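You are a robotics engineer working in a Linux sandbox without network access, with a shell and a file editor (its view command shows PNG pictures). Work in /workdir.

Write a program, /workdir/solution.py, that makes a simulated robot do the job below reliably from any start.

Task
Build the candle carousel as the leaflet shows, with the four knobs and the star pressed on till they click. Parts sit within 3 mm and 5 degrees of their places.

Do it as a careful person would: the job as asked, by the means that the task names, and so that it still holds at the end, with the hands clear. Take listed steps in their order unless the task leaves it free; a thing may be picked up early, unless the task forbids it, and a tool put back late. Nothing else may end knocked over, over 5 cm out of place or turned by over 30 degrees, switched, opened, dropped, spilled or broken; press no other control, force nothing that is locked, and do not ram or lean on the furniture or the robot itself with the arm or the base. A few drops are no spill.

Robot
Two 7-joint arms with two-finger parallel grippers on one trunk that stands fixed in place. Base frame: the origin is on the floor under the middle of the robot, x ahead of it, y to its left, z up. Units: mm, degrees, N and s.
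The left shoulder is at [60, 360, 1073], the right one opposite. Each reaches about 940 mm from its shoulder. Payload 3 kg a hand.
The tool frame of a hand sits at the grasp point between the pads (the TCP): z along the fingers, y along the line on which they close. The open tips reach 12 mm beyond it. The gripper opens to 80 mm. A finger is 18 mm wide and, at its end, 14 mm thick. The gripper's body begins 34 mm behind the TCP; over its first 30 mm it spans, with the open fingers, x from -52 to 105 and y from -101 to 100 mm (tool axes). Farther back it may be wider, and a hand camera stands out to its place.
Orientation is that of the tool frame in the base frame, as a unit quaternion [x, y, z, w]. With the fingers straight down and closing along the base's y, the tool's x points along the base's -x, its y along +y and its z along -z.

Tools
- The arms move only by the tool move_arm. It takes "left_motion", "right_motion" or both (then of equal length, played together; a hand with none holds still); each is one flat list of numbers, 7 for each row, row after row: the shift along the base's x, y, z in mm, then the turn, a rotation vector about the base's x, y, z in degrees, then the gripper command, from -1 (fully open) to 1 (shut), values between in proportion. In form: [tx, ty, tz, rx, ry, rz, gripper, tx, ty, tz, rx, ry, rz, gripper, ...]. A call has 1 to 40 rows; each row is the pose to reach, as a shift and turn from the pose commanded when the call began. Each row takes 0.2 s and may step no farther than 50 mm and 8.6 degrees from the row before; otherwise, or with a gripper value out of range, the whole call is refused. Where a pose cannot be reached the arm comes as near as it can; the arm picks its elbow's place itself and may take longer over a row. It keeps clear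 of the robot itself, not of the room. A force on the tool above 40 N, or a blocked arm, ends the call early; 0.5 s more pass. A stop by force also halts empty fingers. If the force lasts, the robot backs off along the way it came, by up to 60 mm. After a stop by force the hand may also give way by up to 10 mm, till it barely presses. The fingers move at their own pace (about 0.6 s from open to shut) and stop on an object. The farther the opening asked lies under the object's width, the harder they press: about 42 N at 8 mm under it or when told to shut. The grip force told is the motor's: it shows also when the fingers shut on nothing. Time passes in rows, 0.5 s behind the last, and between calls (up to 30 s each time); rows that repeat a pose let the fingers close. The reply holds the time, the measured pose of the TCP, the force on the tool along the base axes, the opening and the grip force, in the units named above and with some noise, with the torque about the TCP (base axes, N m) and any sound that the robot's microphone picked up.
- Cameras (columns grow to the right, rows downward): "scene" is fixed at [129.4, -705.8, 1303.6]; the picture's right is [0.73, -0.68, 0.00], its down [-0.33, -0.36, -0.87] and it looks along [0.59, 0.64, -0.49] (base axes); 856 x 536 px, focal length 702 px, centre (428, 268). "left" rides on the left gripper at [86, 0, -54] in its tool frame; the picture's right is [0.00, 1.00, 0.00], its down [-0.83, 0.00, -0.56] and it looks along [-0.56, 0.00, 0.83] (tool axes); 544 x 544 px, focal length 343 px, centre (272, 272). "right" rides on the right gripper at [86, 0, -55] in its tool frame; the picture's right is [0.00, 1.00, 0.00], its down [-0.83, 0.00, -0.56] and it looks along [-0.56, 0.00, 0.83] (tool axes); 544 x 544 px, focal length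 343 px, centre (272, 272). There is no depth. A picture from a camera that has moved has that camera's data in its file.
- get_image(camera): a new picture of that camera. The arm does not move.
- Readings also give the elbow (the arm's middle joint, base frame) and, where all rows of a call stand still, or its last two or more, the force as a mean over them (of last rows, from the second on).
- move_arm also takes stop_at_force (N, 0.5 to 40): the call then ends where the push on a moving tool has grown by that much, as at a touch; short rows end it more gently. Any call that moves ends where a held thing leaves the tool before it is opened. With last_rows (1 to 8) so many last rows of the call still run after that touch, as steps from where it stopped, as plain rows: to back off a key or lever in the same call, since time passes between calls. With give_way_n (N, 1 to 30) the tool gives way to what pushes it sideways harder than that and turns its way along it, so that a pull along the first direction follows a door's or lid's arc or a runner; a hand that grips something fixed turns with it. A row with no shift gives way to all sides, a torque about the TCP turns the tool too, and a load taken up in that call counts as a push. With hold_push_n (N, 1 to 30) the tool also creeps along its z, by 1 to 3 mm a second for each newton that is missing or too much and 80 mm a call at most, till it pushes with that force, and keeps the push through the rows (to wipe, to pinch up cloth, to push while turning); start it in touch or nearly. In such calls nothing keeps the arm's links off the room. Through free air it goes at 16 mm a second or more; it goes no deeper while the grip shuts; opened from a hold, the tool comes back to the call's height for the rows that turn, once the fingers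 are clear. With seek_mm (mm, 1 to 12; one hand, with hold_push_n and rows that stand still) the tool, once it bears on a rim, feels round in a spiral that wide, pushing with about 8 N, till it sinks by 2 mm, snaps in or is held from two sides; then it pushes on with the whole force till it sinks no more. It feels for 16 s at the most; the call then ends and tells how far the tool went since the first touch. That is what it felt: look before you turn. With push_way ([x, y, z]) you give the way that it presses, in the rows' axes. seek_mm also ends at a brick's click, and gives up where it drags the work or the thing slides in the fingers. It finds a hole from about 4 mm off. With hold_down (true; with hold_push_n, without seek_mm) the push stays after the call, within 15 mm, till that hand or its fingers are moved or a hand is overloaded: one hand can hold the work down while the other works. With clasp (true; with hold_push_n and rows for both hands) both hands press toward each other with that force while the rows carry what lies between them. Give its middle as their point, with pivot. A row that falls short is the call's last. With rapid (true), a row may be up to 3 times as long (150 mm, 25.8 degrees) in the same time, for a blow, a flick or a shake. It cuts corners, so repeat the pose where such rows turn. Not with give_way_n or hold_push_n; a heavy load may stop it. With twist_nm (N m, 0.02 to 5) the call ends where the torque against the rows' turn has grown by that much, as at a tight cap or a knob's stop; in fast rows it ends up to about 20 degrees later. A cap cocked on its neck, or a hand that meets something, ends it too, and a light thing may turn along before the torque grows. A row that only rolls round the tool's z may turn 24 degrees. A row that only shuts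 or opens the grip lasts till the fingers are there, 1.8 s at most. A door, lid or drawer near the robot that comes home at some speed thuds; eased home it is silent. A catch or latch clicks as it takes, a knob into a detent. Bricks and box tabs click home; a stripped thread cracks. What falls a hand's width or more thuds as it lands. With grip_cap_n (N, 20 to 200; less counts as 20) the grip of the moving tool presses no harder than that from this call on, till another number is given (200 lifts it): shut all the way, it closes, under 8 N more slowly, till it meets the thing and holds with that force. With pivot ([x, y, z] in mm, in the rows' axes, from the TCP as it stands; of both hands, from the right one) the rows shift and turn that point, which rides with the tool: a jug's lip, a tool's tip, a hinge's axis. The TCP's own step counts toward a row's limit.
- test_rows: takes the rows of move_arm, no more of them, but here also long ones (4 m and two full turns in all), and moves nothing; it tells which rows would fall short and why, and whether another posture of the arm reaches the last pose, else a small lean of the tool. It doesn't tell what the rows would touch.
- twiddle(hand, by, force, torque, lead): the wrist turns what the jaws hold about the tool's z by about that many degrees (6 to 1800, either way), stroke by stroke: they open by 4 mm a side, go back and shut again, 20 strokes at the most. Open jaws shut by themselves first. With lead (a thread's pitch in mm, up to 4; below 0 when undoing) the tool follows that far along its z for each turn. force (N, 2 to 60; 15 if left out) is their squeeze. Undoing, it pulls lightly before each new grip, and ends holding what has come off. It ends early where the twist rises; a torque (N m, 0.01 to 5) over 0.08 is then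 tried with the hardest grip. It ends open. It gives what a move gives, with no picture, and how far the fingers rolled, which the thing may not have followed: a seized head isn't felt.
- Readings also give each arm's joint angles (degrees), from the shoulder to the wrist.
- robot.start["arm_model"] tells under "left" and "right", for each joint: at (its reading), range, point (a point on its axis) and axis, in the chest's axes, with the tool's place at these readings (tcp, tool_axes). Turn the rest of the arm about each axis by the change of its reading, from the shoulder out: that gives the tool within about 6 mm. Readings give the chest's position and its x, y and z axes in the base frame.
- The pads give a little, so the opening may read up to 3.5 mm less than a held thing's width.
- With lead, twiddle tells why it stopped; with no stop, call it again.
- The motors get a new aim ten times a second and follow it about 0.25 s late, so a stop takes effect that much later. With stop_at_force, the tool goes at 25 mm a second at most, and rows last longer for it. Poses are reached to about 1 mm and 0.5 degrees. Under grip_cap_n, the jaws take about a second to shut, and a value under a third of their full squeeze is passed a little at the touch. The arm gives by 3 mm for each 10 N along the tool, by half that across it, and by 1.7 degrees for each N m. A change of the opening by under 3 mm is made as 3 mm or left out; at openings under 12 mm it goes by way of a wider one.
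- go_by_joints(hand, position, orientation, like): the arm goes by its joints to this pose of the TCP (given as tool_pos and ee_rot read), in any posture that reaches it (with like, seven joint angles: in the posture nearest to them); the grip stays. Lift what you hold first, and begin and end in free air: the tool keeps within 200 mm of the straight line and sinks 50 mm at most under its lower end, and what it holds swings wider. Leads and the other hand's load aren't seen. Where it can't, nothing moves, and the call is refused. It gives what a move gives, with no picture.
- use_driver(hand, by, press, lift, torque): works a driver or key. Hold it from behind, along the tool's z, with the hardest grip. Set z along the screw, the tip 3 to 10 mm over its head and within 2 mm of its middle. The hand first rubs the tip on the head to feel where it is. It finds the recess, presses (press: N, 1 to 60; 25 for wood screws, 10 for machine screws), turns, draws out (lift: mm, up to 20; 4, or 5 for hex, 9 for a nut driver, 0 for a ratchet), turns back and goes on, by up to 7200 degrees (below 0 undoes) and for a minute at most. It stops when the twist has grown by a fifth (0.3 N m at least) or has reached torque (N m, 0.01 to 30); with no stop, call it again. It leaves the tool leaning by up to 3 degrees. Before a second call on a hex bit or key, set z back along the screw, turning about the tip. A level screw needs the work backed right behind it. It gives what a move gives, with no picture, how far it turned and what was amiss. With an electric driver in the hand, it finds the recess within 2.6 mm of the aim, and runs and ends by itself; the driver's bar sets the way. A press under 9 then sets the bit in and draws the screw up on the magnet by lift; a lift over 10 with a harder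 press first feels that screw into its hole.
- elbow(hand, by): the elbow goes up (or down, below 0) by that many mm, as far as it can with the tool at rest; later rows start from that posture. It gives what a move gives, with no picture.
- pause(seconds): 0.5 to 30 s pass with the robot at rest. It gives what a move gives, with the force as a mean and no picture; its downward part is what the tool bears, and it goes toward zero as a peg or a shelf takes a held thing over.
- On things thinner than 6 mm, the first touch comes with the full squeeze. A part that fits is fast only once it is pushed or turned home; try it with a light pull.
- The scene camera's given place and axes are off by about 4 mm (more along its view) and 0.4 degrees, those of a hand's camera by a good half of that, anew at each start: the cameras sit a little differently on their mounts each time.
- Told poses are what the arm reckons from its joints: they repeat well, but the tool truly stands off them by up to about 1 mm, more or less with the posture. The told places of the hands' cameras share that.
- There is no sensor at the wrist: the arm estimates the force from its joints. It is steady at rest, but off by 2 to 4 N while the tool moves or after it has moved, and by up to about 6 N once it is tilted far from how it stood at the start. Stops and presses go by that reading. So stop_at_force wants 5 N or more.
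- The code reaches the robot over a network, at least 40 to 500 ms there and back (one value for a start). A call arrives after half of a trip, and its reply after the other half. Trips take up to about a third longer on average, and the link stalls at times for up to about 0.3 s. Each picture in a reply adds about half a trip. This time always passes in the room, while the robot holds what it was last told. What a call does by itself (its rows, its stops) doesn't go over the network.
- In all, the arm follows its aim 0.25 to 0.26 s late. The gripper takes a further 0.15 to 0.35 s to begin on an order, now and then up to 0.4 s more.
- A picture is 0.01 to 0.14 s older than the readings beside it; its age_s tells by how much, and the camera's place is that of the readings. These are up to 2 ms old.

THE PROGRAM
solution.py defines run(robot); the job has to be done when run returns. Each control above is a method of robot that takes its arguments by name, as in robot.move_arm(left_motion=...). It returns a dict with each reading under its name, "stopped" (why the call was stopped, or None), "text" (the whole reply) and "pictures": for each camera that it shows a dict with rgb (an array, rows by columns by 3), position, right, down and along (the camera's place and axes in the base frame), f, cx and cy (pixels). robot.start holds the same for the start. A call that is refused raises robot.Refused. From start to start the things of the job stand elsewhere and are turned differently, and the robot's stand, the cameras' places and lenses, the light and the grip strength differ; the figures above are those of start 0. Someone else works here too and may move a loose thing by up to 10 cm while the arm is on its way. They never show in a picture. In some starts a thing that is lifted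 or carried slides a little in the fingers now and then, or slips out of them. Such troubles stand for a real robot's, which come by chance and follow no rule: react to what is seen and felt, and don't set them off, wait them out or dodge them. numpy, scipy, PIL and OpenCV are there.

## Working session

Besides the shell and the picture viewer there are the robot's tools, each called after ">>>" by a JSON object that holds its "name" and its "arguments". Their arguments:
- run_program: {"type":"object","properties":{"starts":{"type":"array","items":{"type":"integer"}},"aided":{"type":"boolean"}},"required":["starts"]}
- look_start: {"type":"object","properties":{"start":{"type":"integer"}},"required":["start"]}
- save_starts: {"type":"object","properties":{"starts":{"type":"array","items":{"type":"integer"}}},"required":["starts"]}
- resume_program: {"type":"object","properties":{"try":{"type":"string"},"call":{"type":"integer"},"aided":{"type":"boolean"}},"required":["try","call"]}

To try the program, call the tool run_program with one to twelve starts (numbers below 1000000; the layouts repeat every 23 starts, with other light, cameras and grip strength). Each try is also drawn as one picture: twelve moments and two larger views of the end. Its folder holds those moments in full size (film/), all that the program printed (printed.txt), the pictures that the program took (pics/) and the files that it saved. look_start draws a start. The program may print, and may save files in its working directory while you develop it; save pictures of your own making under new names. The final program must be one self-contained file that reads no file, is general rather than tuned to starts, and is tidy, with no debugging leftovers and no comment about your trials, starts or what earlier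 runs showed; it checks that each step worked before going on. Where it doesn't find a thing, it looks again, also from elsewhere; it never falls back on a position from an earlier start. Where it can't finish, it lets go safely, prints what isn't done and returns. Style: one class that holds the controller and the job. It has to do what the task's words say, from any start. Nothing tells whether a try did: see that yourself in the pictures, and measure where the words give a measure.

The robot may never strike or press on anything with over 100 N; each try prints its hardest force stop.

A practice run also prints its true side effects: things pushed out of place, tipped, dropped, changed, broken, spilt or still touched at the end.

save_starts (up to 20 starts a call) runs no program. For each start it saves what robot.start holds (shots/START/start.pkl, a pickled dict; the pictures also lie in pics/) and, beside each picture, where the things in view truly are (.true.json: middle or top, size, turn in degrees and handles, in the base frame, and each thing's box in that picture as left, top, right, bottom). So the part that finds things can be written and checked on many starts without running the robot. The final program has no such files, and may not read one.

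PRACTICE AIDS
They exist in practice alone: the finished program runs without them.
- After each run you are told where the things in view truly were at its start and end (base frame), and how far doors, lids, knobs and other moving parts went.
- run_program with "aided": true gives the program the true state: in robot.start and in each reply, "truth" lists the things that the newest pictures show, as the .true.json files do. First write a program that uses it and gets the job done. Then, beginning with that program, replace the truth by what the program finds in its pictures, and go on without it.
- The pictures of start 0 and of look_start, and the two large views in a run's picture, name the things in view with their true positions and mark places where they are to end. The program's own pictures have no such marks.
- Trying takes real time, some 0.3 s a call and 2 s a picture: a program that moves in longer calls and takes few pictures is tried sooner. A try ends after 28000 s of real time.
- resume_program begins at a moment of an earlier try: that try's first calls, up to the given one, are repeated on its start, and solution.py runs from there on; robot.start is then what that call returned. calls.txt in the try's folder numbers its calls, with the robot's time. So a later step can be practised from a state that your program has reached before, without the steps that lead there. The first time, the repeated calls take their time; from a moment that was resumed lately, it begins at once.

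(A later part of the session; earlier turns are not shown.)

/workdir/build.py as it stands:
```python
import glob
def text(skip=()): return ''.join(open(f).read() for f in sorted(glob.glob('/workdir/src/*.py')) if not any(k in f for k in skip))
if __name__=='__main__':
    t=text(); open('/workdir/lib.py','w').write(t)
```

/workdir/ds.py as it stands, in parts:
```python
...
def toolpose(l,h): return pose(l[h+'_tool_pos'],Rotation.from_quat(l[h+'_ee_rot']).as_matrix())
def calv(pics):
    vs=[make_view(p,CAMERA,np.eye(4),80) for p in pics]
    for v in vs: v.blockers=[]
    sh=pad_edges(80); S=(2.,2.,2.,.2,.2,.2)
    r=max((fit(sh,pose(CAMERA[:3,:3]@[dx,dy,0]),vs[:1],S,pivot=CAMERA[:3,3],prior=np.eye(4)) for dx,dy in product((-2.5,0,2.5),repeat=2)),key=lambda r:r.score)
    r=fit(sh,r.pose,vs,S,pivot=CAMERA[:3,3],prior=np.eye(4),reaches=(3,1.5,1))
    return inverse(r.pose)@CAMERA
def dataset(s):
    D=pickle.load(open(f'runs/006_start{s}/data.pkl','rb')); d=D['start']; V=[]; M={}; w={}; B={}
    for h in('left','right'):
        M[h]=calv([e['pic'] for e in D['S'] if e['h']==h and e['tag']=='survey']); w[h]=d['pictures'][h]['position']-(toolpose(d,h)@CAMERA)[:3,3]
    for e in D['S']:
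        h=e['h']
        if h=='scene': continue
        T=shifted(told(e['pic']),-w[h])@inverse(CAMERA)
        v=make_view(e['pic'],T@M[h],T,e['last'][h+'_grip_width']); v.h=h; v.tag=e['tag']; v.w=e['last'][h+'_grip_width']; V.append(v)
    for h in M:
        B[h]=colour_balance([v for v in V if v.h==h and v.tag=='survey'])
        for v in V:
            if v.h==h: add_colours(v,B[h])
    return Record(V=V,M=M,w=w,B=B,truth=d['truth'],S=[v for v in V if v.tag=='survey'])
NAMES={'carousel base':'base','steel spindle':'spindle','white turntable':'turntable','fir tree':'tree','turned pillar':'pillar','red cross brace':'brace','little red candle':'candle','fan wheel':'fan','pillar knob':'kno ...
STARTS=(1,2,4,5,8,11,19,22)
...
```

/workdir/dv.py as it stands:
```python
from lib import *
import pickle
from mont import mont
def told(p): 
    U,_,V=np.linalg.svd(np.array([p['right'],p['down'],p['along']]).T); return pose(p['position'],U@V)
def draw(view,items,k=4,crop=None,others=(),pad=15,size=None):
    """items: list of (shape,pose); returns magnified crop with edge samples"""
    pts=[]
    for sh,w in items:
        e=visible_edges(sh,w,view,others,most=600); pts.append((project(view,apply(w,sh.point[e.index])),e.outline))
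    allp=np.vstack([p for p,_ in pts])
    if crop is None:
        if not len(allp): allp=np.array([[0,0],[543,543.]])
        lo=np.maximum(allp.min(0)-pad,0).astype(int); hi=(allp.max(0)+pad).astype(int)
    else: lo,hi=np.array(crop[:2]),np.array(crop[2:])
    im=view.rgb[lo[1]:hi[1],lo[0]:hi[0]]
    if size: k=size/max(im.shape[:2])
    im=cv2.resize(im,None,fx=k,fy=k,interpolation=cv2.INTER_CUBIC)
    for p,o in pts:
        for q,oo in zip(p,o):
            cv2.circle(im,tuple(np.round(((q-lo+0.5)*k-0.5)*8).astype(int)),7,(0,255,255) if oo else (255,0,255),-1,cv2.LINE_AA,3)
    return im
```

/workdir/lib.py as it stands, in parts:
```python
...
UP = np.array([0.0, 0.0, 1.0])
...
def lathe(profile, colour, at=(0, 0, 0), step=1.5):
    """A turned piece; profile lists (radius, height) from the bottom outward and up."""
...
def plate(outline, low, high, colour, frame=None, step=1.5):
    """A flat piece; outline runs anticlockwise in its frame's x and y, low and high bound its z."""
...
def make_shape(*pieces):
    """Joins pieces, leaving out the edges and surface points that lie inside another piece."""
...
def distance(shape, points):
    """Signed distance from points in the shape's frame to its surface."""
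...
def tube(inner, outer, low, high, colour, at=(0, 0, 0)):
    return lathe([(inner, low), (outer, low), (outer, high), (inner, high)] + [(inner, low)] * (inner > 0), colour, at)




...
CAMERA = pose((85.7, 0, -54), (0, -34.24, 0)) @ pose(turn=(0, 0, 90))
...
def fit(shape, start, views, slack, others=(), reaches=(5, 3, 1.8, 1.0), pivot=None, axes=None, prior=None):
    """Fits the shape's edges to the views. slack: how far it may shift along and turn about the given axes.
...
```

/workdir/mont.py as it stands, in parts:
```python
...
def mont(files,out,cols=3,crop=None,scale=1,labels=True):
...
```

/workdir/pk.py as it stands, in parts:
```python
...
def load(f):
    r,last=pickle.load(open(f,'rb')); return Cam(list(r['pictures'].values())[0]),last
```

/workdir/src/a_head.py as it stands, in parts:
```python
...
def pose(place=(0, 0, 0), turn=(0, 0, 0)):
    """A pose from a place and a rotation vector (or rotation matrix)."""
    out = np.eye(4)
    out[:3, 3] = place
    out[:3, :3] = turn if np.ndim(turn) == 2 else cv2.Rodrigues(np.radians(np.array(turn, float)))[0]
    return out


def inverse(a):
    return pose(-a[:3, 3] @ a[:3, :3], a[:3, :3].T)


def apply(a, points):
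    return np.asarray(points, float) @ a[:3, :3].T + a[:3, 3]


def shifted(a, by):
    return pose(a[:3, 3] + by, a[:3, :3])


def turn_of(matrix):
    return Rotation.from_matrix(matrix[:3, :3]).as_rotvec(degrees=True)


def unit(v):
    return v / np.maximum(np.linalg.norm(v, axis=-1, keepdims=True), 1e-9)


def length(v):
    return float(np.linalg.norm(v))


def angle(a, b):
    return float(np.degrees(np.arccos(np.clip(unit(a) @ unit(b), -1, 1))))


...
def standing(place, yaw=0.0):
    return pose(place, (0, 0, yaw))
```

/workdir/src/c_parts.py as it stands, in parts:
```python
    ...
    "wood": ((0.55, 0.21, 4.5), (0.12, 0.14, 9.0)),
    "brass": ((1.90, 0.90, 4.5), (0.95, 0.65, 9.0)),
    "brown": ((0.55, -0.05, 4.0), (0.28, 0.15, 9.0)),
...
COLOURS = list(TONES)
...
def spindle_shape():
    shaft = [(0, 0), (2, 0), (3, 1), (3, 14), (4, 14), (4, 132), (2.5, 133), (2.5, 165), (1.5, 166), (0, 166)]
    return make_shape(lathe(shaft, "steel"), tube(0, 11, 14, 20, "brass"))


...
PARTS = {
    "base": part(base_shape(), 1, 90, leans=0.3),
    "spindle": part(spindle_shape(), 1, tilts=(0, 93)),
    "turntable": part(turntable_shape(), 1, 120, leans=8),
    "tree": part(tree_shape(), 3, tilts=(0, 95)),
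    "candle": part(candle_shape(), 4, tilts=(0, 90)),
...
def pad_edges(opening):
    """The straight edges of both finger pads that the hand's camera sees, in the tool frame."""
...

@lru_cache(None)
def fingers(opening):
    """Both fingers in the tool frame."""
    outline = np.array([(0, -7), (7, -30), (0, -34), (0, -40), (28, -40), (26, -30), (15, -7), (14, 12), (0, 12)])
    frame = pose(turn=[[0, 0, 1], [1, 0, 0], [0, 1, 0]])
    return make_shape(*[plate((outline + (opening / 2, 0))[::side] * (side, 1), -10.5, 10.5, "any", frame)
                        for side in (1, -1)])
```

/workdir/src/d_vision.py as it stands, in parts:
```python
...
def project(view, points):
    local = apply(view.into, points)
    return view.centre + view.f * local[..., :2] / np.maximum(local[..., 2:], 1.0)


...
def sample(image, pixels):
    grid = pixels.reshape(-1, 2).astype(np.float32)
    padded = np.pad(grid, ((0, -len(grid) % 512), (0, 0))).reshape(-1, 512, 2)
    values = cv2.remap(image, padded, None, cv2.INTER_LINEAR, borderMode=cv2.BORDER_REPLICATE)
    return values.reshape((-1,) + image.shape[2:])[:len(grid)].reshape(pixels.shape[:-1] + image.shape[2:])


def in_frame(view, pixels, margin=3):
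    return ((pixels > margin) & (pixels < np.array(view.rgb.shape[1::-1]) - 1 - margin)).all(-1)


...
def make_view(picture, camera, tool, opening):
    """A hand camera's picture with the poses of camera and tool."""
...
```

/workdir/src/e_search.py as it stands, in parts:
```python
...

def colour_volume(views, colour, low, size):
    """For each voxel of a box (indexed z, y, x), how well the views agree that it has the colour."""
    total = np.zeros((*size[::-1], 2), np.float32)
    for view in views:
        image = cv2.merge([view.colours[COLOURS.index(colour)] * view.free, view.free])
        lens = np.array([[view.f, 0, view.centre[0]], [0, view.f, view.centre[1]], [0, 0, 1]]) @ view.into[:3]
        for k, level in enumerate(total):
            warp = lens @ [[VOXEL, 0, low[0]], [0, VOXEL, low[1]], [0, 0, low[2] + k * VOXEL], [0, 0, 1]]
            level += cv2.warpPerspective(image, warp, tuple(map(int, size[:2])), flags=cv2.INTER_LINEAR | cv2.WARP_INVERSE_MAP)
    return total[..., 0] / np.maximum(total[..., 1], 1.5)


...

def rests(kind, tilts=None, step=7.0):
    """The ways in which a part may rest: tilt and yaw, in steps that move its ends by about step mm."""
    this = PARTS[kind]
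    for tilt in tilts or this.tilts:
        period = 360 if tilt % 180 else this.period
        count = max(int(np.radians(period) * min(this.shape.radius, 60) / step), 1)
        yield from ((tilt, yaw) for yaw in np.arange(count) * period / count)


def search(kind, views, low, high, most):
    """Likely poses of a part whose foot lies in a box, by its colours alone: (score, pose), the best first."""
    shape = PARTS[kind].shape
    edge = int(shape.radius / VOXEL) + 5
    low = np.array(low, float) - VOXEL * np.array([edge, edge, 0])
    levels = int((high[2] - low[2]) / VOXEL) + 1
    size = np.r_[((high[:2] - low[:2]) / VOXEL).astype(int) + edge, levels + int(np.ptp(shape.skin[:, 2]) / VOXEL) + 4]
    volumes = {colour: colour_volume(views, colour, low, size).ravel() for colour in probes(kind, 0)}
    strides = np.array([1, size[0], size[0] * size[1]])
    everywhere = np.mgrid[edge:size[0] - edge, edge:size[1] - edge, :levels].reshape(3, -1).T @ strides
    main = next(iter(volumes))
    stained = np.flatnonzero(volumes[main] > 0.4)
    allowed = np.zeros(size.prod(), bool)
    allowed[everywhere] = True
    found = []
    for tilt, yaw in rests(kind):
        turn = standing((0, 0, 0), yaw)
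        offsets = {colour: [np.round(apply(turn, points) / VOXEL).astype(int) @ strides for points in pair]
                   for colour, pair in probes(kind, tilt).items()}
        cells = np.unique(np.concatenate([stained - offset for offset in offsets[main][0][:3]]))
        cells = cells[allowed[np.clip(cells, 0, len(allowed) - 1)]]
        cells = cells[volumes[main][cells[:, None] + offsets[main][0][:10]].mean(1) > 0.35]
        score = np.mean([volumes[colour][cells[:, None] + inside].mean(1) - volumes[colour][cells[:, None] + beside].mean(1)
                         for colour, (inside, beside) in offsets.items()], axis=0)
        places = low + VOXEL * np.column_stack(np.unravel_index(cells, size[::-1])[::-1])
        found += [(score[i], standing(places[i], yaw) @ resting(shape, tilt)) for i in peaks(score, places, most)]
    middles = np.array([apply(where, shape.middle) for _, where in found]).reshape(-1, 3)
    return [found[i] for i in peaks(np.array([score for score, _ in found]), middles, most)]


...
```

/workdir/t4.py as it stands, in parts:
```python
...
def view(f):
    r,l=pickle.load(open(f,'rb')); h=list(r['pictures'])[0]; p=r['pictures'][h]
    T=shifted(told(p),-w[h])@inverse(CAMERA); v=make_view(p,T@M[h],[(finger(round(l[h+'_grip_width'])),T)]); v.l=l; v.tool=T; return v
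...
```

View /workdir/v/m.png

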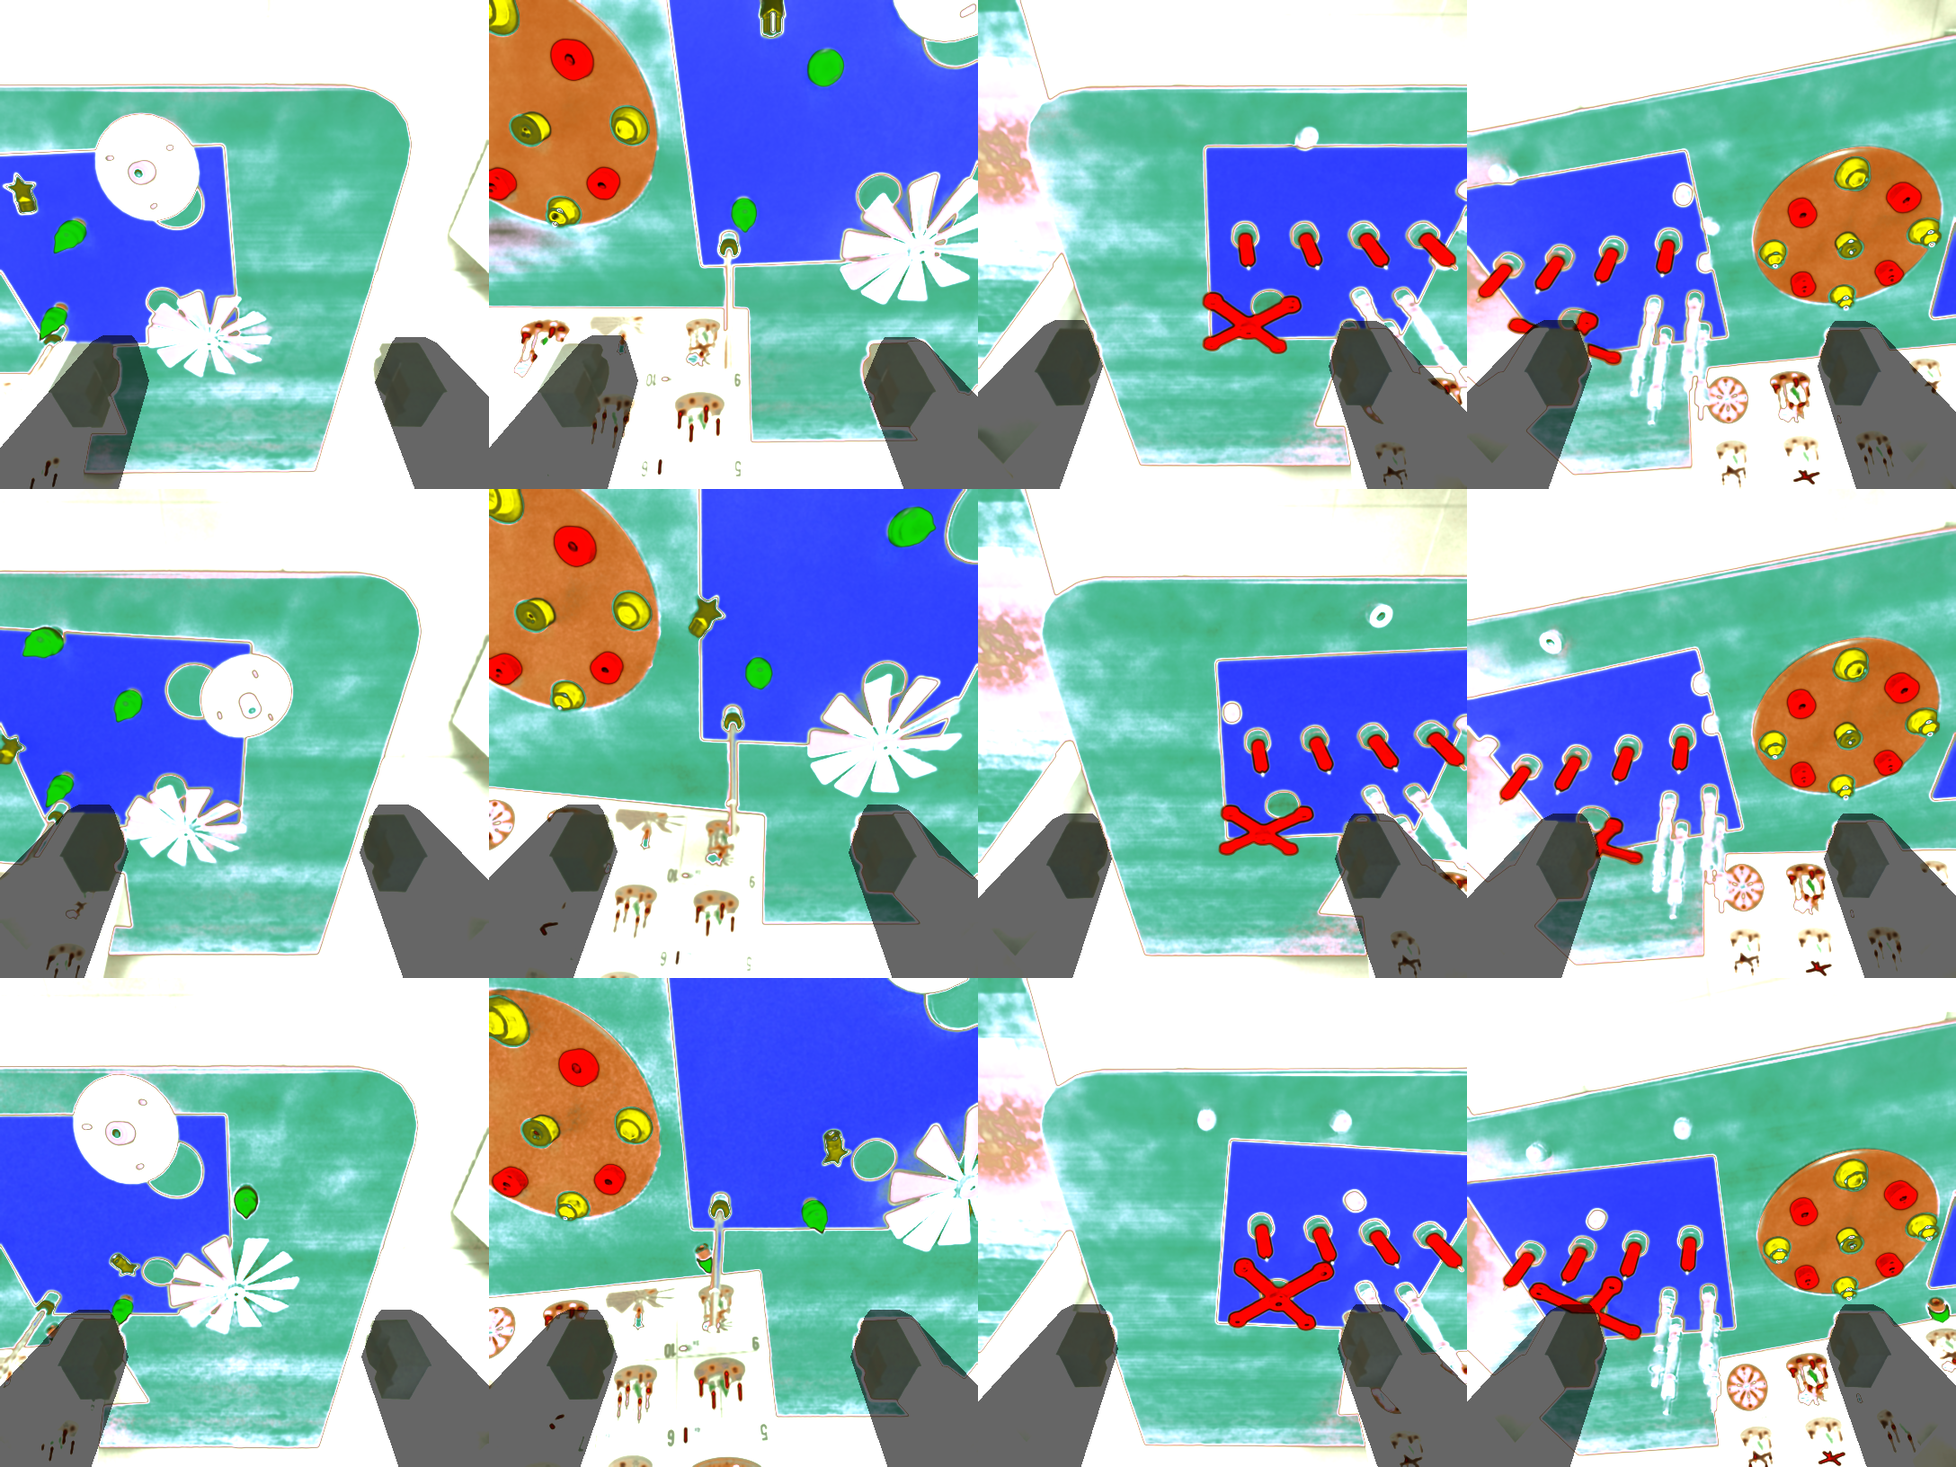

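```bash
cd /workdir && python - <<'E'
s=open('src/c_parts.py').read()
s=s.replace('"brass": ((1.90, 0.90, 4.5), (0.95, 0.65, 9.0))','"brass": ((1.80, 0.85, 4.5), (0.98, 0.70, 9.0))')
s=s.replace('make_shape(lathe(shaft, "steel"), tube(0, 11, 14, 20, "brass"))','make_shape(tube(0, 11, 14, 20, "brass"), lathe(shaft, "steel"))')
a=s.index('@lru_cache(None)\ndef fingers')
s=s[:a]+'''@lru_cache(None)
def fingers(opening):
    """Both fingers in the tool frame."""
    pad, shank = [(0, -7), (15, -7), (14, 12), (0, 12)], [(7, -7), (17, -40), (29, -40), (15, -7)]
    frame = pose(turn=[[0, 0, 1], [1, 0, 0], [0, 1, 0]])
    return make_shape(*[plate(np.add(outline, (opening / 2, 0))[::side] * (side, 1), -10.5, 10.5, "any", frame)
                        for side in (1, -1) for outline in (pad, shank)])
'''
open('src/c_parts.py','w').write(s)
s=open('src/e_search.py').read()
s=s.replace('''def colour_volume(views, colour, low, size):''','''def unexplained(view, known):
    """The view's pixels that show neither the fingers nor any of the known (shape, pose) pairs."""
    free = view.free.copy()
    for shape, where in known:
        points = apply(where, shape.skin)
        for pixel, depth in zip(project(view, points), apply(view.into, points)[:, 2]):
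            if depth > 30 and abs(pixel).max() < 2000:
                cv2.circle(free, (int(pixel[0]), int(pixel[1])), int(view.f / depth * 3.6) + 1, 0, -1)
    return free


def colour_volume(views, masks, colour, low, size):''')
s=s.replace('''    for view in views:
        image = cv2.merge([view.colours[COLOURS.index(colour)] * view.free, view.free])''','''    for view, mask in zip(views, masks):
        image = cv2.merge([view.colours[COLOURS.index(colour)] * mask, mask])''')
s=s.replace('def search(kind, views, low, high, most):','def search(kind, tilts, views, known, low, high, most):')
s=s.replace("    volumes = {colour: colour_volume(views, colour, low, size)","    masks = [unexplained(view, known) for view in views]\n    volumes = {colour: colour_volume(views, masks, colour, low, size)")
s=s.replace("in rests(kind):","in rests(kind, tilts, 8.0):").replace("def rests(kind, tilts=None, step=7.0):","def rests(kind, tilts, step):").replace("for tilt in tilts or this.tilts:","for tilt in tilts:")
s+='''

def measure(kind, start, views, others, shift=6.0, reaches=(5, 3, 1.8, 1.0)):
    """Fits a resting part from a pose near its own."""
    this, upright = PARTS[kind], abs(start[2, 2]) > 0.9
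    lean = this.leans if upright else 12.0
    spin = 15.0 if this.period else 0.01
    return fit(this.shape, start, views, (shift, shift, shift, lean, lean, spin), others, reaches, axes=start[:3, :3])


def settle(kind, tilts, middle, views, others):
    """Tries every way in which a part may rest with its middle at a place, and keeps the one that fits best."""
    shape, tries = PARTS[kind].shape, []
    for tilt, yaw in rests(kind, tilts, 12.0):
        start = standing(middle, yaw) @ pose(turn=(tilt, 0, 0)) @ pose(-shape.middle)
        tries.append(measure(kind, start, views, others, reaches=(4, 2)))
    tries.sort(key=lambda result: -result.score)
    return max((measure(kind, result.pose, views, others, reaches=(2.5, 1.5, 1.0)) for result in tries[:3]),
               key=lambda result: result.score)


def overlaps(shape, where, others, depth=3.0):
    points = apply(where, shape.skin)
    return any((distance(other, apply(inverse(place), points)) < -depth).mean() > 0.03 for other, place in others)


def best_views(views, point, most):
    """The nearest of the views that have the point in their picture."""
    pixels = [project(view, point) for view in views]
    views = [view for view, pixel in zip(views, pixels) if in_frame(view, pixel, 10) and sample(view.free, pixel) > 0.5]
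    return sorted(views, key=lambda view: length(view.pose[:3, 3] - point))[:most]


def find(kind, tilts, views, known, low, high, count):
    """Up to count parts of a kind that rest in a box and are none of the known (shape, pose) pairs."""
    shape, found = PARTS[kind].shape, []
    for colour_score, where in search(kind, tilts, views, known, low, np.array(high, float), count + 3):
        middle = apply(where, shape.middle)
        near, others = best_views(views, middle, 4), list(known) + [(shape, result.pose) for result in found]
        others = [(other, place) for other, place in others if length(apply(place, other.middle) - middle) < other.radius + 150]
        if overlaps(shape, where, others):
            continue
        if len(tilts) > 1 or kind == "turntable":
            result = settle(kind, tilts, middle, near, others)
        else:
            result = measure(kind, where, near, others)
        result.colour_score = colour_score
        if result.share > 0.1 and not overlaps(shape, result.pose, others):
            found.append(result)
    return sorted(found, key=lambda result: -result.share - result.colour_score)
'''
open('src/e_search.py','w').write(s)
E
python build.py; cat > t8.py <<'E'
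from ds import *
import time,sys
for s in map(int,sys.argv[1:]):
  D=dataset(s); known=[]; out={}
  for kind in ('base','turntable','fan','brace','spindle','pillar','candle','tree','star','knob'):
    t=time.time(); P=PARTS[kind]; tl=P.tilts if kind in('tree','star','knob') else (0,)
    r=find(kind,tl,D.S,known,(500,-560,739),(960,680,760),P.count)
    txt=''
    for i,x in enumerate(r):
        m=apply(x.pose,P.shape.middle); T=[t for t in D.truth if NAMES.get(t['name'])==kind]
        e=min(((m-t['centre'],t['tilt']) for t in T),key=lambda e:length(e[0])) if T else (m,-1)
        txt+=(' || ' if i==P.count else ' ')+f"[{x.colour_score:.2f} {x.share:.2f} {','.join(f'{c:.0f}' for c in e[0])} t{angle(x.pose[:3,2],UP):.0f}/{e[1]}]"
    print(s,kind,round(time.time()-t,1),txt,flush=True)
    known+=[(P.shape,x.pose) for x in r[:P.count]]; out[kind]=[x.pose for x in r[:P.count]]
  pickle.dump(out,open(f'v/found{s}.pkl','wb'))
E
export OMP_NUM_THREADS=1 OPENBLAS_NUM_THREADS=1; (python t8.py 22 1 > v/a.txt &  python t8.py 5 8 > v/b.txt; wait); cat v/a.txt v/b.txt
```

```text
22 base 2.0  [0.56 0.50 -2,0,2 t1/0]
22 turntable 3.9  [0.71 0.80 -1,-0,0 t15/15] || [0.30 0.78 -1,-0,0 t15/15] [0.29 0.76 -1,-0,0 t15/15] [0.26 0.64 -1,-0,0 t14/15]
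22 fan 1.4  [0.59 0.63 -1,-0,0 t10/10] || [0.50 0.22 7,-9,-6 t1/10] [0.46 0.19 -3,-16,6 t3/10] [0.42 0.21 5,20,-13 t6/10]
22 brace 0.6  [0.79 0.68 -1,1,-2 t1/0] || [0.45 0.75 -0,1,-3 t1/0]
22 spindle 2.0  [0.26 0.60 -1,-1,2 t1/0] || [0.25 0.11 -60,113,-13 t0/0]
22 pillar 1.3  [0.51 0.55 -2,1,0 t0/0] [0.46 0.50 -1,1,-1 t1/0] [0.36 0.58 -0,1,-1 t0/0] [0.37 0.53 -2,1,-0 t0/0] || [0.33 0.21 -22,2,2 t3/0] [0.29 0.23 -26,10,14 t1/0] [0.29 0.21 17,-5,-13 t3/0]
22 candle 0.8  [0.63 0.64 -2,1,1 t1/0] [0.62 0.64 -1,1,-0 t1/0] [0.60 0.65 -2,1,1 t0/0] [0.58 0.65 -2,1,0 t0/0] || [0.19 0.64 -2,0,0 t0/0] [0.24 0.58 -2,0,-2 t0/0]
22 tree 3.0  [0.36 0.64 -0,-0,-1 t2/0] [0.40 0.57 -1,0,-1 t1/0] [0.42 0.46 -2,1,1 t90/90]
22 star 1.5  [0.48 0.34 753,387,754 t102/-1] || [0.37 0.34 754,387,754 t104/-1]
22 knob 1.6  [0.86 0.61 658,-160,759 t1/-1] [0.58 0.62 576,-320,743 t2/-1] [0.52 0.50 575,-41,755 t1/-1] [0.50 0.33 574,-191,750 t1/-1] || [0.37 0.39 584,-264,749 t110/-1] [0.38 0.30 590,-180,738 t82/-1] [0.37 0.20 544,-506,765 t88/-1]
1 base 1.6  [0.56 0.34 -9,-5,11 t2/0]
1 turntable 4.5  [0.65 0.55 -8,-9,3 t14/13] || [0.31 0.57 -8,-9,3 t14/13] [0.28 0.49 -7,-10,0 t12/13]
1 fan 1.5  [0.63 0.50 -7,-6,2 t2/1] || [0.43 0.57 -5,-6,-1 t1/1] [0.53 0.18 2,-26,2 t8/1] [0.46 0.19 6,-26,2 t4/1]
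1 brace 1.0  [0.49 0.77 0,1,-2 t7/7] || [0.67 0.58 -1,1,-2 t7/7] [0.38 0.55 -1,1,-1 t7/7] [0.36 0.15 11,-9,-6 t7/7]
1 spindle 1.9  [0.26 0.53 -7,-6,6 t1/0]
1 pillar 1.3  [0.50 0.48 -2,1,-0 t0/0] [0.51 0.42 -2,1,-1 t1/0] [0.45 0.45 -2,1,-1 t0/0] [0.41 0.46 -2,1,-0 t0/0] || [0.40 0.23 -110,36,-18 t4/0] [0.35 0.20 15,-5,-12 t3/0] [0.37 0.13 -23,-20,-12 t3/0]
1 candle 0.8  [0.65 0.60 -2,1,1 t0/0] [0.63 0.54 -1,0,-0 t1/0] [0.61 0.56 -2,0,1 t1/0] [0.61 0.54 -2,0,1 t0/0] || [0.16 0.53 -2,0,1 t1/0]
1 tree 2.4  [0.54 0.77 -5,-8,-5 t89/90] [0.35 0.56 -8,-8,5 t2/0] [0.36 0.49 -8,-8,5 t1/0]
1 star 1.1  [0.48 0.31 621,115,760 t101/-1] || [0.29 0.17 632,118,760 t5/-1]
1 knob 1.5  [0.73 0.77 623,-240,762 t1/-1] [0.76 0.56 714,-234,758 t2/-1] [0.70 0.44 571,-414,754 t114/-1] [0.71 0.38 668,-220,749 t88/-1] || [0.43 0.35 566,-420,775 t77/-1] [0.41 0.17 844,-518,757 t0/-1]
5 base 1.8  [0.59 0.51 -0,-1,1 t1/0]
5 turntable 3.1  [0.72 0.73 -1,0,1 t13/13] || [0.48 0.74 -0,-0,0 t12/13] [0.33 0.70 -0,-0,0 t13/13] [0.29 0.70 -1,0,1 t14/13]
5 fan 1.8  [0.71 0.54 -0,-0,0 t1/1] || [0.51 0.44 -0,-1,-2 t2/1] [0.55 0.17 1,-20,1 t7/1] [0.45 0.11 11,-35,0 t8/1]
5 brace 0.9  [0.58 0.59 -1,-2,-2 t9/9] || [0.41 0.46 -2,-0,-1 t9/9] [0.40 0.40 2,0,-2 t8/9]
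5 spindle 2.3  [0.32 0.46 -1,-1,3 t0/0] || [0.20 0.19 -103,-20,-20 t4/0] [0.18 0.14 -92,-37,-14 t6/0]
5 pillar 1.4  [0.48 0.47 -2,-1,-0 t1/0] [0.43 0.48 -1,-1,-1 t0/0] [0.47 0.42 -1,-1,-2 t2/0] [0.40 0.48 -0,-1,-1 t0/0] || [0.36 0.28 19,-2,-6 t2/0] [0.33 0.27 41,-2,-14 t2/0] [0.32 0.18 -20,-21,-23 t2/0]
5 candle 0.8  [0.65 0.59 -1,-2,2 t1/0] [0.60 0.58 -1,-2,1 t1/0] [0.61 0.55 -1,-2,0 t0/0] [0.59 0.56 -2,-2,0 t1/0]
5 tree 2.5  [0.35 0.59 -1,-1,-0 t1/0] [0.37 0.55 -0,-0,-1 t0/0] [0.39 0.54 -1,-1,-1 t1/0]
5 star 1.8  [0.51 0.32 727,200,762 t4/-1] || [0.34 0.33 728,201,760 t3/-1] [0.35 0.20 706,210,759 t5/-1] [0.18 0.28 730,198,748 t2/-1]
5 knob 1.9  [0.83 0.60 662,-348,759 t1/-1] [0.71 0.58 678,-85,759 t3/-1] [0.66 0.59 560,-216,751 t179/-1] [0.71 0.50 627,-86,752 t88/-1] || [0.40 0.54 954,-83,768 t116/-1] [0.40 0.23 591,-238,736 t85/-1]
8 base 2.0  [0.60 0.49 -2,-1,1 t1/0]
8 turntable 3.0  [0.67 0.77 -2,-0,-1 t14/14] || [0.37 0.54 -1,2,-4 t14/14] [0.30 0.24 371,-496,3 t11/14] [0.27 0.13 10,-9,-10 t12/14]
8 fan 1.2  [0.69 0.63 -2,-1,-1 t1/1] || [0.51 0.55 -2,-1,-2 t1/1] [0.55 0.17 7,-20,-0 t4/1] [0.46 0.18 -5,-16,-7 t7/1]
8 brace 0.9  [0.77 0.62 -1,-2,-1 t1/0] || [0.49 0.66 -0,-2,-2 t1/0] [0.36 0.10 19,-47,3 t20/0]
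8 spindle 2.1  [0.32 0.56 -1,-1,1 t0/0]
8 pillar 1.3  [0.41 0.60 0,-1,-1 t0/0] [0.53 0.46 -1,-1,1 t0/0] [0.39 0.45 -1,-1,0 t0/0] [0.40 0.36 1,-2,1 t4/0] || [0.35 0.29 -23,1,-20 t1/0] [0.32 0.31 29,-4,-12 t2/0]
8 candle 0.8  [0.60 0.59 -1,-0,0 t1/0] [0.59 0.59 -1,-1,2 t0/0] [0.60 0.58 -3,-1,13 t3/0] [0.58 0.58 -1,-0,2 t1/0] || [0.21 0.12 17,-27,6 t1/0]
8 tree 2.3  [0.68 0.61 -2,-1,-1 t74/77] [0.38 0.60 -2,-1,-1 t0/0] [0.43 0.53 -2,-1,-1 t0/0]
8 star 2.0  [0.53 0.33 674,284,754 t100/-1] || [0.35 0.21 676,270,745 t123/-1] [0.32 0.20 679,293,753 t83/-1]
8 knob 2.2  [0.78 0.67 665,-77,760 t2/-1] [0.87 0.55 639,-172,759 t2/-1] [0.84 0.55 755,-108,760 t0/-1] [0.40 0.56 957,-73,766 t94/-1] || [0.44 0.52 755,-109,760 t0/-1] [0.61 0.35 573,-214,751 t1/-1] [0.40 0.38 841,498,760 t44/-1]
```

```bash
cd /workdir && cat > t9.py <<'E'
from ds import *
ims=[]
for s,h in((1,'left'),(1,'right'),(22,'left'),(8,'right')):
    D=dataset(s); print(s,h,(D.M[h][:3,3]-CAMERA[:3,3]).round(2),turn_of(D.M[h][:3,:3]@CAMERA[:3,:3].T).round(2))
    v=[v for v in D.V if v.h==h][1]; v.blockers=[]
    ims.append(np.hstack([draw(v,[(pad_edges(80),v.tool)],k=4,crop=c) for c in((40,340,170,480),(374,340,504,480))]))
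mont(ims,'v/m.png',2,scale=0.9)
E
python t9.py
```

```text
1 left [ 4.71 -5.66  0.73] [0.4  0.13 0.02]
1 right [ 1.15  2.45 -2.22] [ 0.05 -0.08 -0.01]
22 left [1.09 0.15 2.14] [0.09 0.09 0.11]
8 right [ 0.79  1.36 -3.23] [-0.05  0.02  0.09]
```

View /workdir/v/m.png

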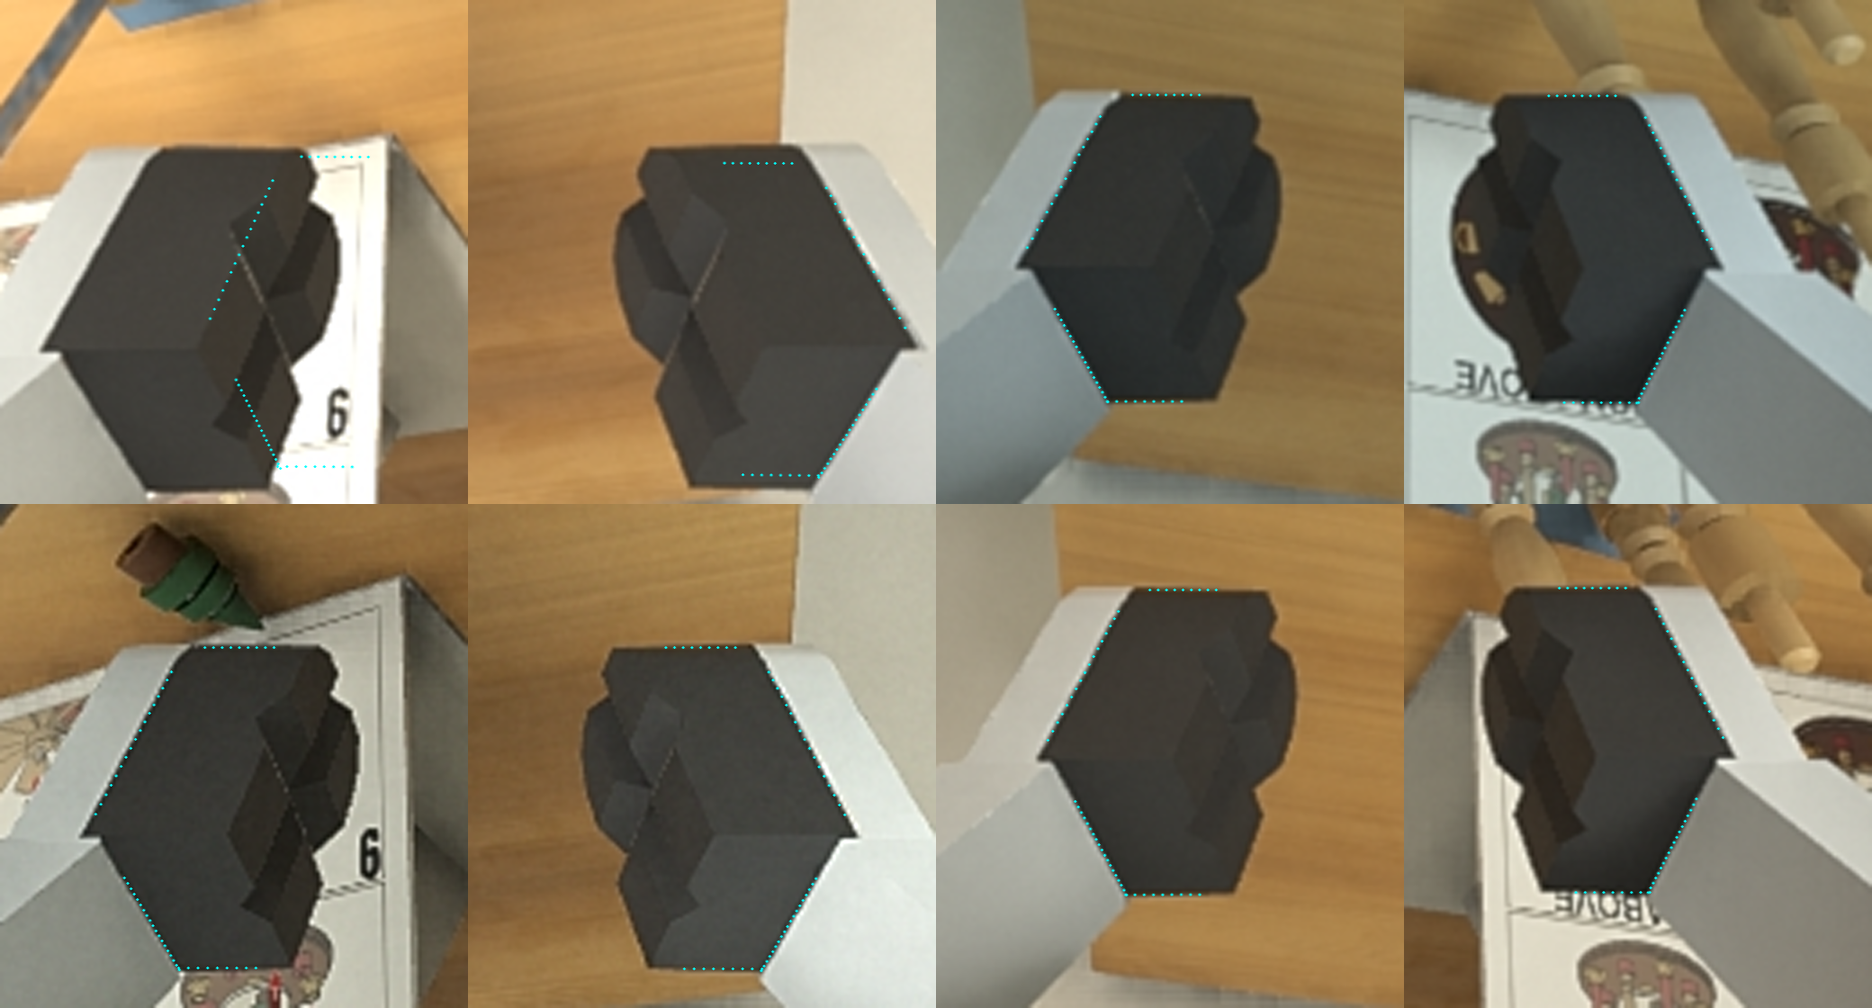

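```bash
cd /workdir && cat >> src/d_vision.py <<'E'


def camera_mount(pictures):
    """Where a hand's camera truly sits in the tool frame, from how it sees the open finger pads."""
    views, pads = [make_view(picture, CAMERA, np.eye(4), 80) for picture in pictures], pad_edges(80)
    shifts = np.mgrid[-8:8.1:0.8, -8:8.1:0.8, -8:8.1:0.8].reshape(3, -1).T
    outward, score = 0.6 * unit(pads.side_a + pads.side_b)[::4], 0
    for view in views:
        view.blockers = []
        outside, inside = (sample(view.contrast[..., 0], project(view, pads.point[::4] + shifts[:, None] + side))
                           for side in (outward, -outward))
        score += np.clip(outside - inside, -0.2, 0.4).sum(1)
    result = fit(pads, pose(shifts[score.argmax()]), views, (3, 3, 3, 0.15, 0.15, 0.15), reaches=(3, 1.5, 1.0),
                 pivot=CAMERA[:3, 3], prior=np.eye(4))
    return inverse(result.pose) @ CAMERA
E
python build.py; python - <<'E'
s=open('/workdir/ds.py').read()
a=s.index('def calv'); b=s.index('def dataset')
s=s[:a]+s[b:].replace('calv(','camera_mount(')
open('/workdir/ds.py','w').write(s)
E
cat > t10.py <<'E'
from ds import *
sh=PARTS['base'].shape; rows=[]
for s in STARTS:
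    D=dataset(s); t=[t for t in D.truth if t['name']=='carousel base'][0]
    W=standing((*t['centre'][:2],740),t['yaw'])
    for h in('left','right'):
        vs=[v for v in D.V if v.h==h and in_frame(v,project(v,W[:3,3]),60)]
        r=fit(sh,W,vs,(5,5,5,1,1,2))
        e=[]
        for v in vs:
            r1=fit(sh,r.pose,[v],(5,5,5,.01,.01,2),reaches=(2,1)); e.append((r1.pose[:3,3]-W[:3,3]))
        print(s,h,(D.M[h][:3,3]-CAMERA[:3,3]).round(1),'multi',(r.pose[:3,3]-W[:3,3]).round(1),turn_of(r.pose[:3,:3]@W[:3,:3].T).round(1),round(r.share,2),' '.join(str(x.round(1)) for x in e[-4:]))
        rows.append(np.r_[r.pose[:3,3]-W[:3,3],turn_of(r.pose[:3,:3]@W[:3,:3].T),np.ravel(e[-4:])])
print(np.mean(rows,0).round(2)); print(np.std(rows,0).round(2))
E
python t10.py
```

```text
1 left [-2.8 -0.7  5.7] multi [-0.2  0.3 -0.4] [0.2 0.3 0.2] 0.48 [ 0.9 -0.1 -0.7] [-0.6  0.4 -0.4] [ 0.1  0.1 -0.9] [ 0.   0.5 -0.4]
1 right [ 1.1  2.4 -2.3] multi [-1.   1.1 -1.3] [-0.1  0.6  0.3] 0.45 [-1.9  2.3 -1.3] [-1.1  1.2 -0.8] [-0.9  0.7 -1.6] [-1.1  1.4 -1.1]
2 left [ 2.3 -0.1 -0.2] multi [-0.4  0.4 -0.3] [ 0.2  0.4 -0.4] 0.48 [ 0.2 -0.4 -1.2] [-0.1  0.4 -0.6] [-0.5  0.5 -0.6] [-0.4  0.2 -0.1]
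2 right [ 5.  -2.1 -2.2] multi [-0.4 -0.1 -0.5] [-0.1  0.4 -0.4] 0.48 [-0.7  1.7 -0.7] [-0.4 -0.2 -0.4] [-0.3 -0.4 -0.6] [-0.6 -0.  -0.5]
4 left [-1.7  1.   2.6] multi [ 0.3  0.3 -0.2] [0.1 0.3 0.1] 0.46 [ 1.4 -1.4 -0.3] [ 0.3  0.1 -0.4] [ 0.6  0.7 -0.5] [0.2 0.1 0.2]
4 right [ 2.4 -0.3 -3.2] multi [-0.7  0.  -0.3] [0.  0.3 0.4] 0.52 [0.3 1.7 0.1] [-0.6 -0.2 -0.5] [-0.5  0.  -0.5] [-0.8  0.  -0.3]
5 left [-2.1  0.1 -1.3] multi [ 0.5  0.3 -0.8] [-0.1  0.4 -0.4] 0.4 [ 0.9 -1.7 -0.5] [ 0.4  0.3 -0.6] [ 0.6  1.2 -0.9] [ 0.3 -0.  -0.5]
5 right [ 2.6 -0.5 -2.1] multi [-0.1 -1.1 -1. ] [-0.3  0.5 -0.4] 0.51 [ 0.4 -0.4 -1.3] [-0.  -1.1 -1.2] [ 0.1 -1.  -1.7] [-0.1 -1.4 -0.9]
8 left [ 2.3 -0.4 -1.9] multi [-1.3 -0.4 -1.6] [ 0.1  0.5 -0.6] 0.47 [-1.1 -1.6 -2. ] [-1.3 -0.5 -2. ] [-1.2 -0.1 -1.9] [-1.4 -0.5 -1.2]
8 right [ 0.8  1.3 -3.2] multi [-0.3 -1.3 -0.4] [-0.1  0.5 -0.4] 0.48 [-0.2  0.  -0.6] [-0.2 -1.3 -0.5] [-0.  -1.6 -1. ] [-0.3 -1.1 -0.2]
11 left [ 3.3  0.6 -3.3] multi [ 0.3 -0.1 -0.3] [ 0.3  0.4 -0.1] 0.51 [ 1.6 -0.9 -1.3] [ 0.5 -0.  -0.4] [ 0.3 -0.1 -0.8] [ 0.1 -0.3 -0.1]
11 right [ 0.1 -0.1 -0.3] multi [-1.7  0.5 -1.1] [-0.   0.6  0.1] 0.47 [-2.3  3.1 -1.4] [-1.8  0.7 -1.1] [-1.7  0.1 -0.9] [-1.5  0.7 -1.1]
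19 left [ 1.4  1.6 -0. ] multi [-0.4  0.4 -0.4] [ 0.3  0.5 -0.1] 0.44 [ 0.9 -0.7 -0.8] [-0.2  0.3 -0.8] [-0.3  0.3 -0.6] [-0.6  0.5 -0.2]
19 right [ 0.6  1.5 -0.6] multi [-0.8  0.5  0.2] [-0.   0.3  0. ] 0.51 [0.3 1.4 0.3] [-0.4  0.6 -0.1] [-0.9  0.4 -0.4] [-0.7  0.6  0.2]
22 left [1.1 0.1 2.2] multi [ 0.4 -0.2 -0.5] [ 0.2  0.3 -0.4] 0.52 [ 1.7 -0.6 -1. ] [ 0.6 -0.3 -0.6] [ 0.5 -0.2 -0.8] [ 0.2 -0.1 -0.5]
22 right [ 4.7 -1.9 -3.3] multi [-0.6  0.5 -0.5] [ 0.   0.5 -0.3] 0.53 [-0.2  1.9 -0.7] [-0.4  0.3 -0.5] [-0.5  0.3 -0.9] [-0.4  0.6 -0.6]
[-0.39  0.07 -0.59  0.05  0.42 -0.13  0.14  0.26 -0.85 -0.34  0.05 -0.68
 -0.29  0.07 -0.92 -0.44  0.07 -0.46]
[0.61 0.59 0.44 0.17 0.1  0.28 1.13 1.47 0.56 0.63 0.62 0.43 0.63 0.66
 0.42 0.55 0.66 0.43]
```

```bash
cd /workdir && export OMP_NUM_THREADS=1 OPENBLAS_NUM_THREADS=1; cat > t11.py <<'E'
from ds import *
import sys
DS={s:dataset(s) for s in STARTS[int(sys.argv[1])::2]}
for D in DS.values():
    for v in D.V: v.p0=v.pose.copy()
for pitch,dz in ((0,0),(0.2,0),(0.4,0),(-0.2,0),(0.2,0.5),(0.2,-.5)):
    out={}
    for s,D in DS.items():
        for v in D.V:
            v.pose=v.tool@pose(dz*CAMERA[:3,2],(0,pitch,0))@inverse(v.tool)@v.p0; v.into=inverse(v.pose)
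        for t in D.truth:
            k=NAMES.get(t['name'])
            if k not in('base','tree','candle') or t['tilt']>0: continue
            sh=PARTS[k].shape; W=standing((*t['centre'][:2],t['foot_top_z'][0]),t['yaw'])
            for h in('left','right'):
                vs=best_views([v for v in D.V if v.h==h],np.array(t['centre']),7)
                if len(vs)<3: continue
                r=fit(sh,W,vs,(5,5,5,2,2,2),reaches=(3,1.5,1))
                out.setdefault(k,[]).append(np.r_[apply(r.pose,sh.middle)-apply(W,sh.middle),turn_of(r.pose[:3,:3]@W[:3,:3].T)[:2],r.share*10])
    print(pitch,dz,*[f'{k} {np.mean(o,0).round(2)}' for k,o in out.items()],flush=True)
E
(python t11.py 0 > v/a.txt &  python t11.py 1 > v/b.txt; wait); cat v/a.txt v/b.txt
```

```text
0 0 base [-0.39  0.1  -0.56  0.05  0.42  4.79] tree [-0.83  0.65 -0.2   0.31 -1.13  5.66] candle [-1.21  0.31  1.29  0.23 -0.31  5.83]
0.2 0 base [-0.62  0.09 -1.01  0.05  0.48  4.6 ] tree [-1.37  0.68 -0.82  0.28 -0.96  5.67] candle [-1.85  0.33  0.93  0.32 -0.15  5.8 ]
0.4 0 base [-0.83  0.1  -1.5   0.01  0.52  4.34] tree [-2.17  0.25 -0.97  0.15 -0.76  5.63] candle [-2.49  0.35  0.59  0.42  0.    5.75]
-0.2 0 base [-0.15  0.11 -0.12  0.05  0.32  4.86] tree [-0.31  0.62  0.42  0.29 -1.25  5.62] candle [-0.57  0.3   1.67  0.16 -0.45  5.85]
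0.2 0.5 base [-0.45  0.1  -1.19  0.05  0.56  4.71] tree [-1.29  0.27 -0.77  0.13 -0.88  5.64] candle [-1.59  0.32  0.57  0.3  -0.14  5.81]
0.2 -0.5 base [-0.77  0.1  -0.84  0.04  0.39  4.46] tree [-1.56  0.73 -0.51  0.29 -0.96  5.66] candle [-2.1   0.33  1.31  0.34 -0.17  5.79]
0 0 base [-0.1   0.   -0.65  0.03  0.42  4.89] tree [-0.59 -0.32 -0.88 -0.35 -0.61  5.71] candle [-1.93  0.68  0.62  0.15 -0.39  5.95]
0.2 0 base [-0.31 -0.02 -1.11  0.03  0.48  4.71] tree [-1.18 -0.29 -1.35 -0.32 -0.42  5.73] candle [-2.58  0.69  0.25  0.21 -0.25  5.91]
0.4 0 base [-0.55 -0.04 -1.56  0.05  0.55  4.47] tree [-1.78 -0.27 -1.81 -0.3  -0.21  5.73] candle [-3.24  0.71 -0.15  0.29 -0.08  5.85]
-0.2 0 base [ 0.12  0.02 -0.19  0.05  0.33  4.9 ] tree [-0.   -0.35 -0.43 -0.48 -0.84  5.66] candle [-1.27  0.66  1.    0.1  -0.56  5.98]
0.2 0.5 base [-0.16 -0.01 -1.28  0.02  0.58  4.81] tree [-0.98 -0.35 -1.66 -0.32 -0.44  5.72] candle [-2.33  0.69 -0.11  0.2  -0.22  5.92]
0.2 -0.5 base [-0.46 -0.02 -0.95  0.05  0.38  4.58] tree [-1.39 -0.25 -1.04 -0.33 -0.38  5.74] candle [-2.83  0.7   0.59  0.23 -0.26  5.89]
```

```bash
cd /workdir && export OMP_NUM_THREADS=1 OPENBLAS_NUM_THREADS=1; sed -i 's/    return inverse(result.pose) @ CAMERA/    return pose(turn=(0, -0.25, 0)) @ inverse(result.pose) @ CAMERA/' src/d_vision.py && python build.py && cat > t4.py <<'E'
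from ds import *
import json
d=pickle.load(open('shots/0/start.pkl','rb'))
M={h:camera_mount([d['pictures'][h]]) for h in('left','right')}
w={h:d['pictures'][h]['position']-(toolpose(d,h)@CAMERA)[:3,3] for h in M}
def view(f):
    r,l=pickle.load(open(f,'rb')); h=list(r['pictures'])[0]; p=r['pictures'][h]
    T=shifted(told(p),-w[h])@inverse(CAMERA); v=make_view(p,T@M[h],T,l[h+'_grip_width']); v.l=l; return v
def v3(n,h):
    p=json.load(open(f'runs/003_start0/pics/{n}_{h}.json')); p['rgb']=cv2.imread(f'runs/003_start0/pics/{n}_{h}.png')[...,::-1].copy()
    T=shifted(told(p),-w[h])@inverse(CAMERA); return make_view(p,T@M[h],T,80)
def held(n,h):
    out=[]
    for k in('own','side','under'):
        v=view(f'runs/005_start0/{n}_{k}.pkl'); T=toolpose(v.l,h) if k!='own' else v.tool
        if k!='own': v.blockers.append((fingers(round(v.l[h+'_grip_width'])),T))
        v.T=T; out.append(v)
    return out
def crop(v,c,r=40,size=480):
    p=project(v,c); R=int(r*v.f/apply(v.into,c)[2])
    im=cv2.getRectSubPix(v.rgb,(2*R,2*R),(float(p[0]),float(p[1]))); im=(255*(im/255.)**.7).astype(np.uint8)
    return cv2.resize(im,(size,size),interpolation=cv2.INTER_CUBIC)
E
cat > t12.py <<'E'
from t4 import *
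ims=[crop(v,v.T[:3,3],26) for v in held('star','left')]
ims+=[crop(v3('028','left'),np.array([697,112,755.]),30)]
v=v3('028','left'); ims[-1]=cv2.resize(v.rgb[255:355,230:330],(480,480),interpolation=cv2.INTER_CUBIC)
v=v3('036','left'); ims+=[cv2.resize(v.rgb[20:100,180:260],(480,480),interpolation=cv2.INTER_CUBIC)]
ims+=[crop(v,v.T[:3,3]-[0,0,8],22) for v in held('knob','right')]
ims+=[crop(v,v.T[:3,3],90) for v in held('brace','right')]
v=v3('018','right'); ims+=[cv2.resize(v.rgb[330:460,210:340],(480,480),interpolation=cv2.INTER_CUBIC)]
mont(ims,'v/m.png',4)
E
python t12.py
```

```text
(no output)
```

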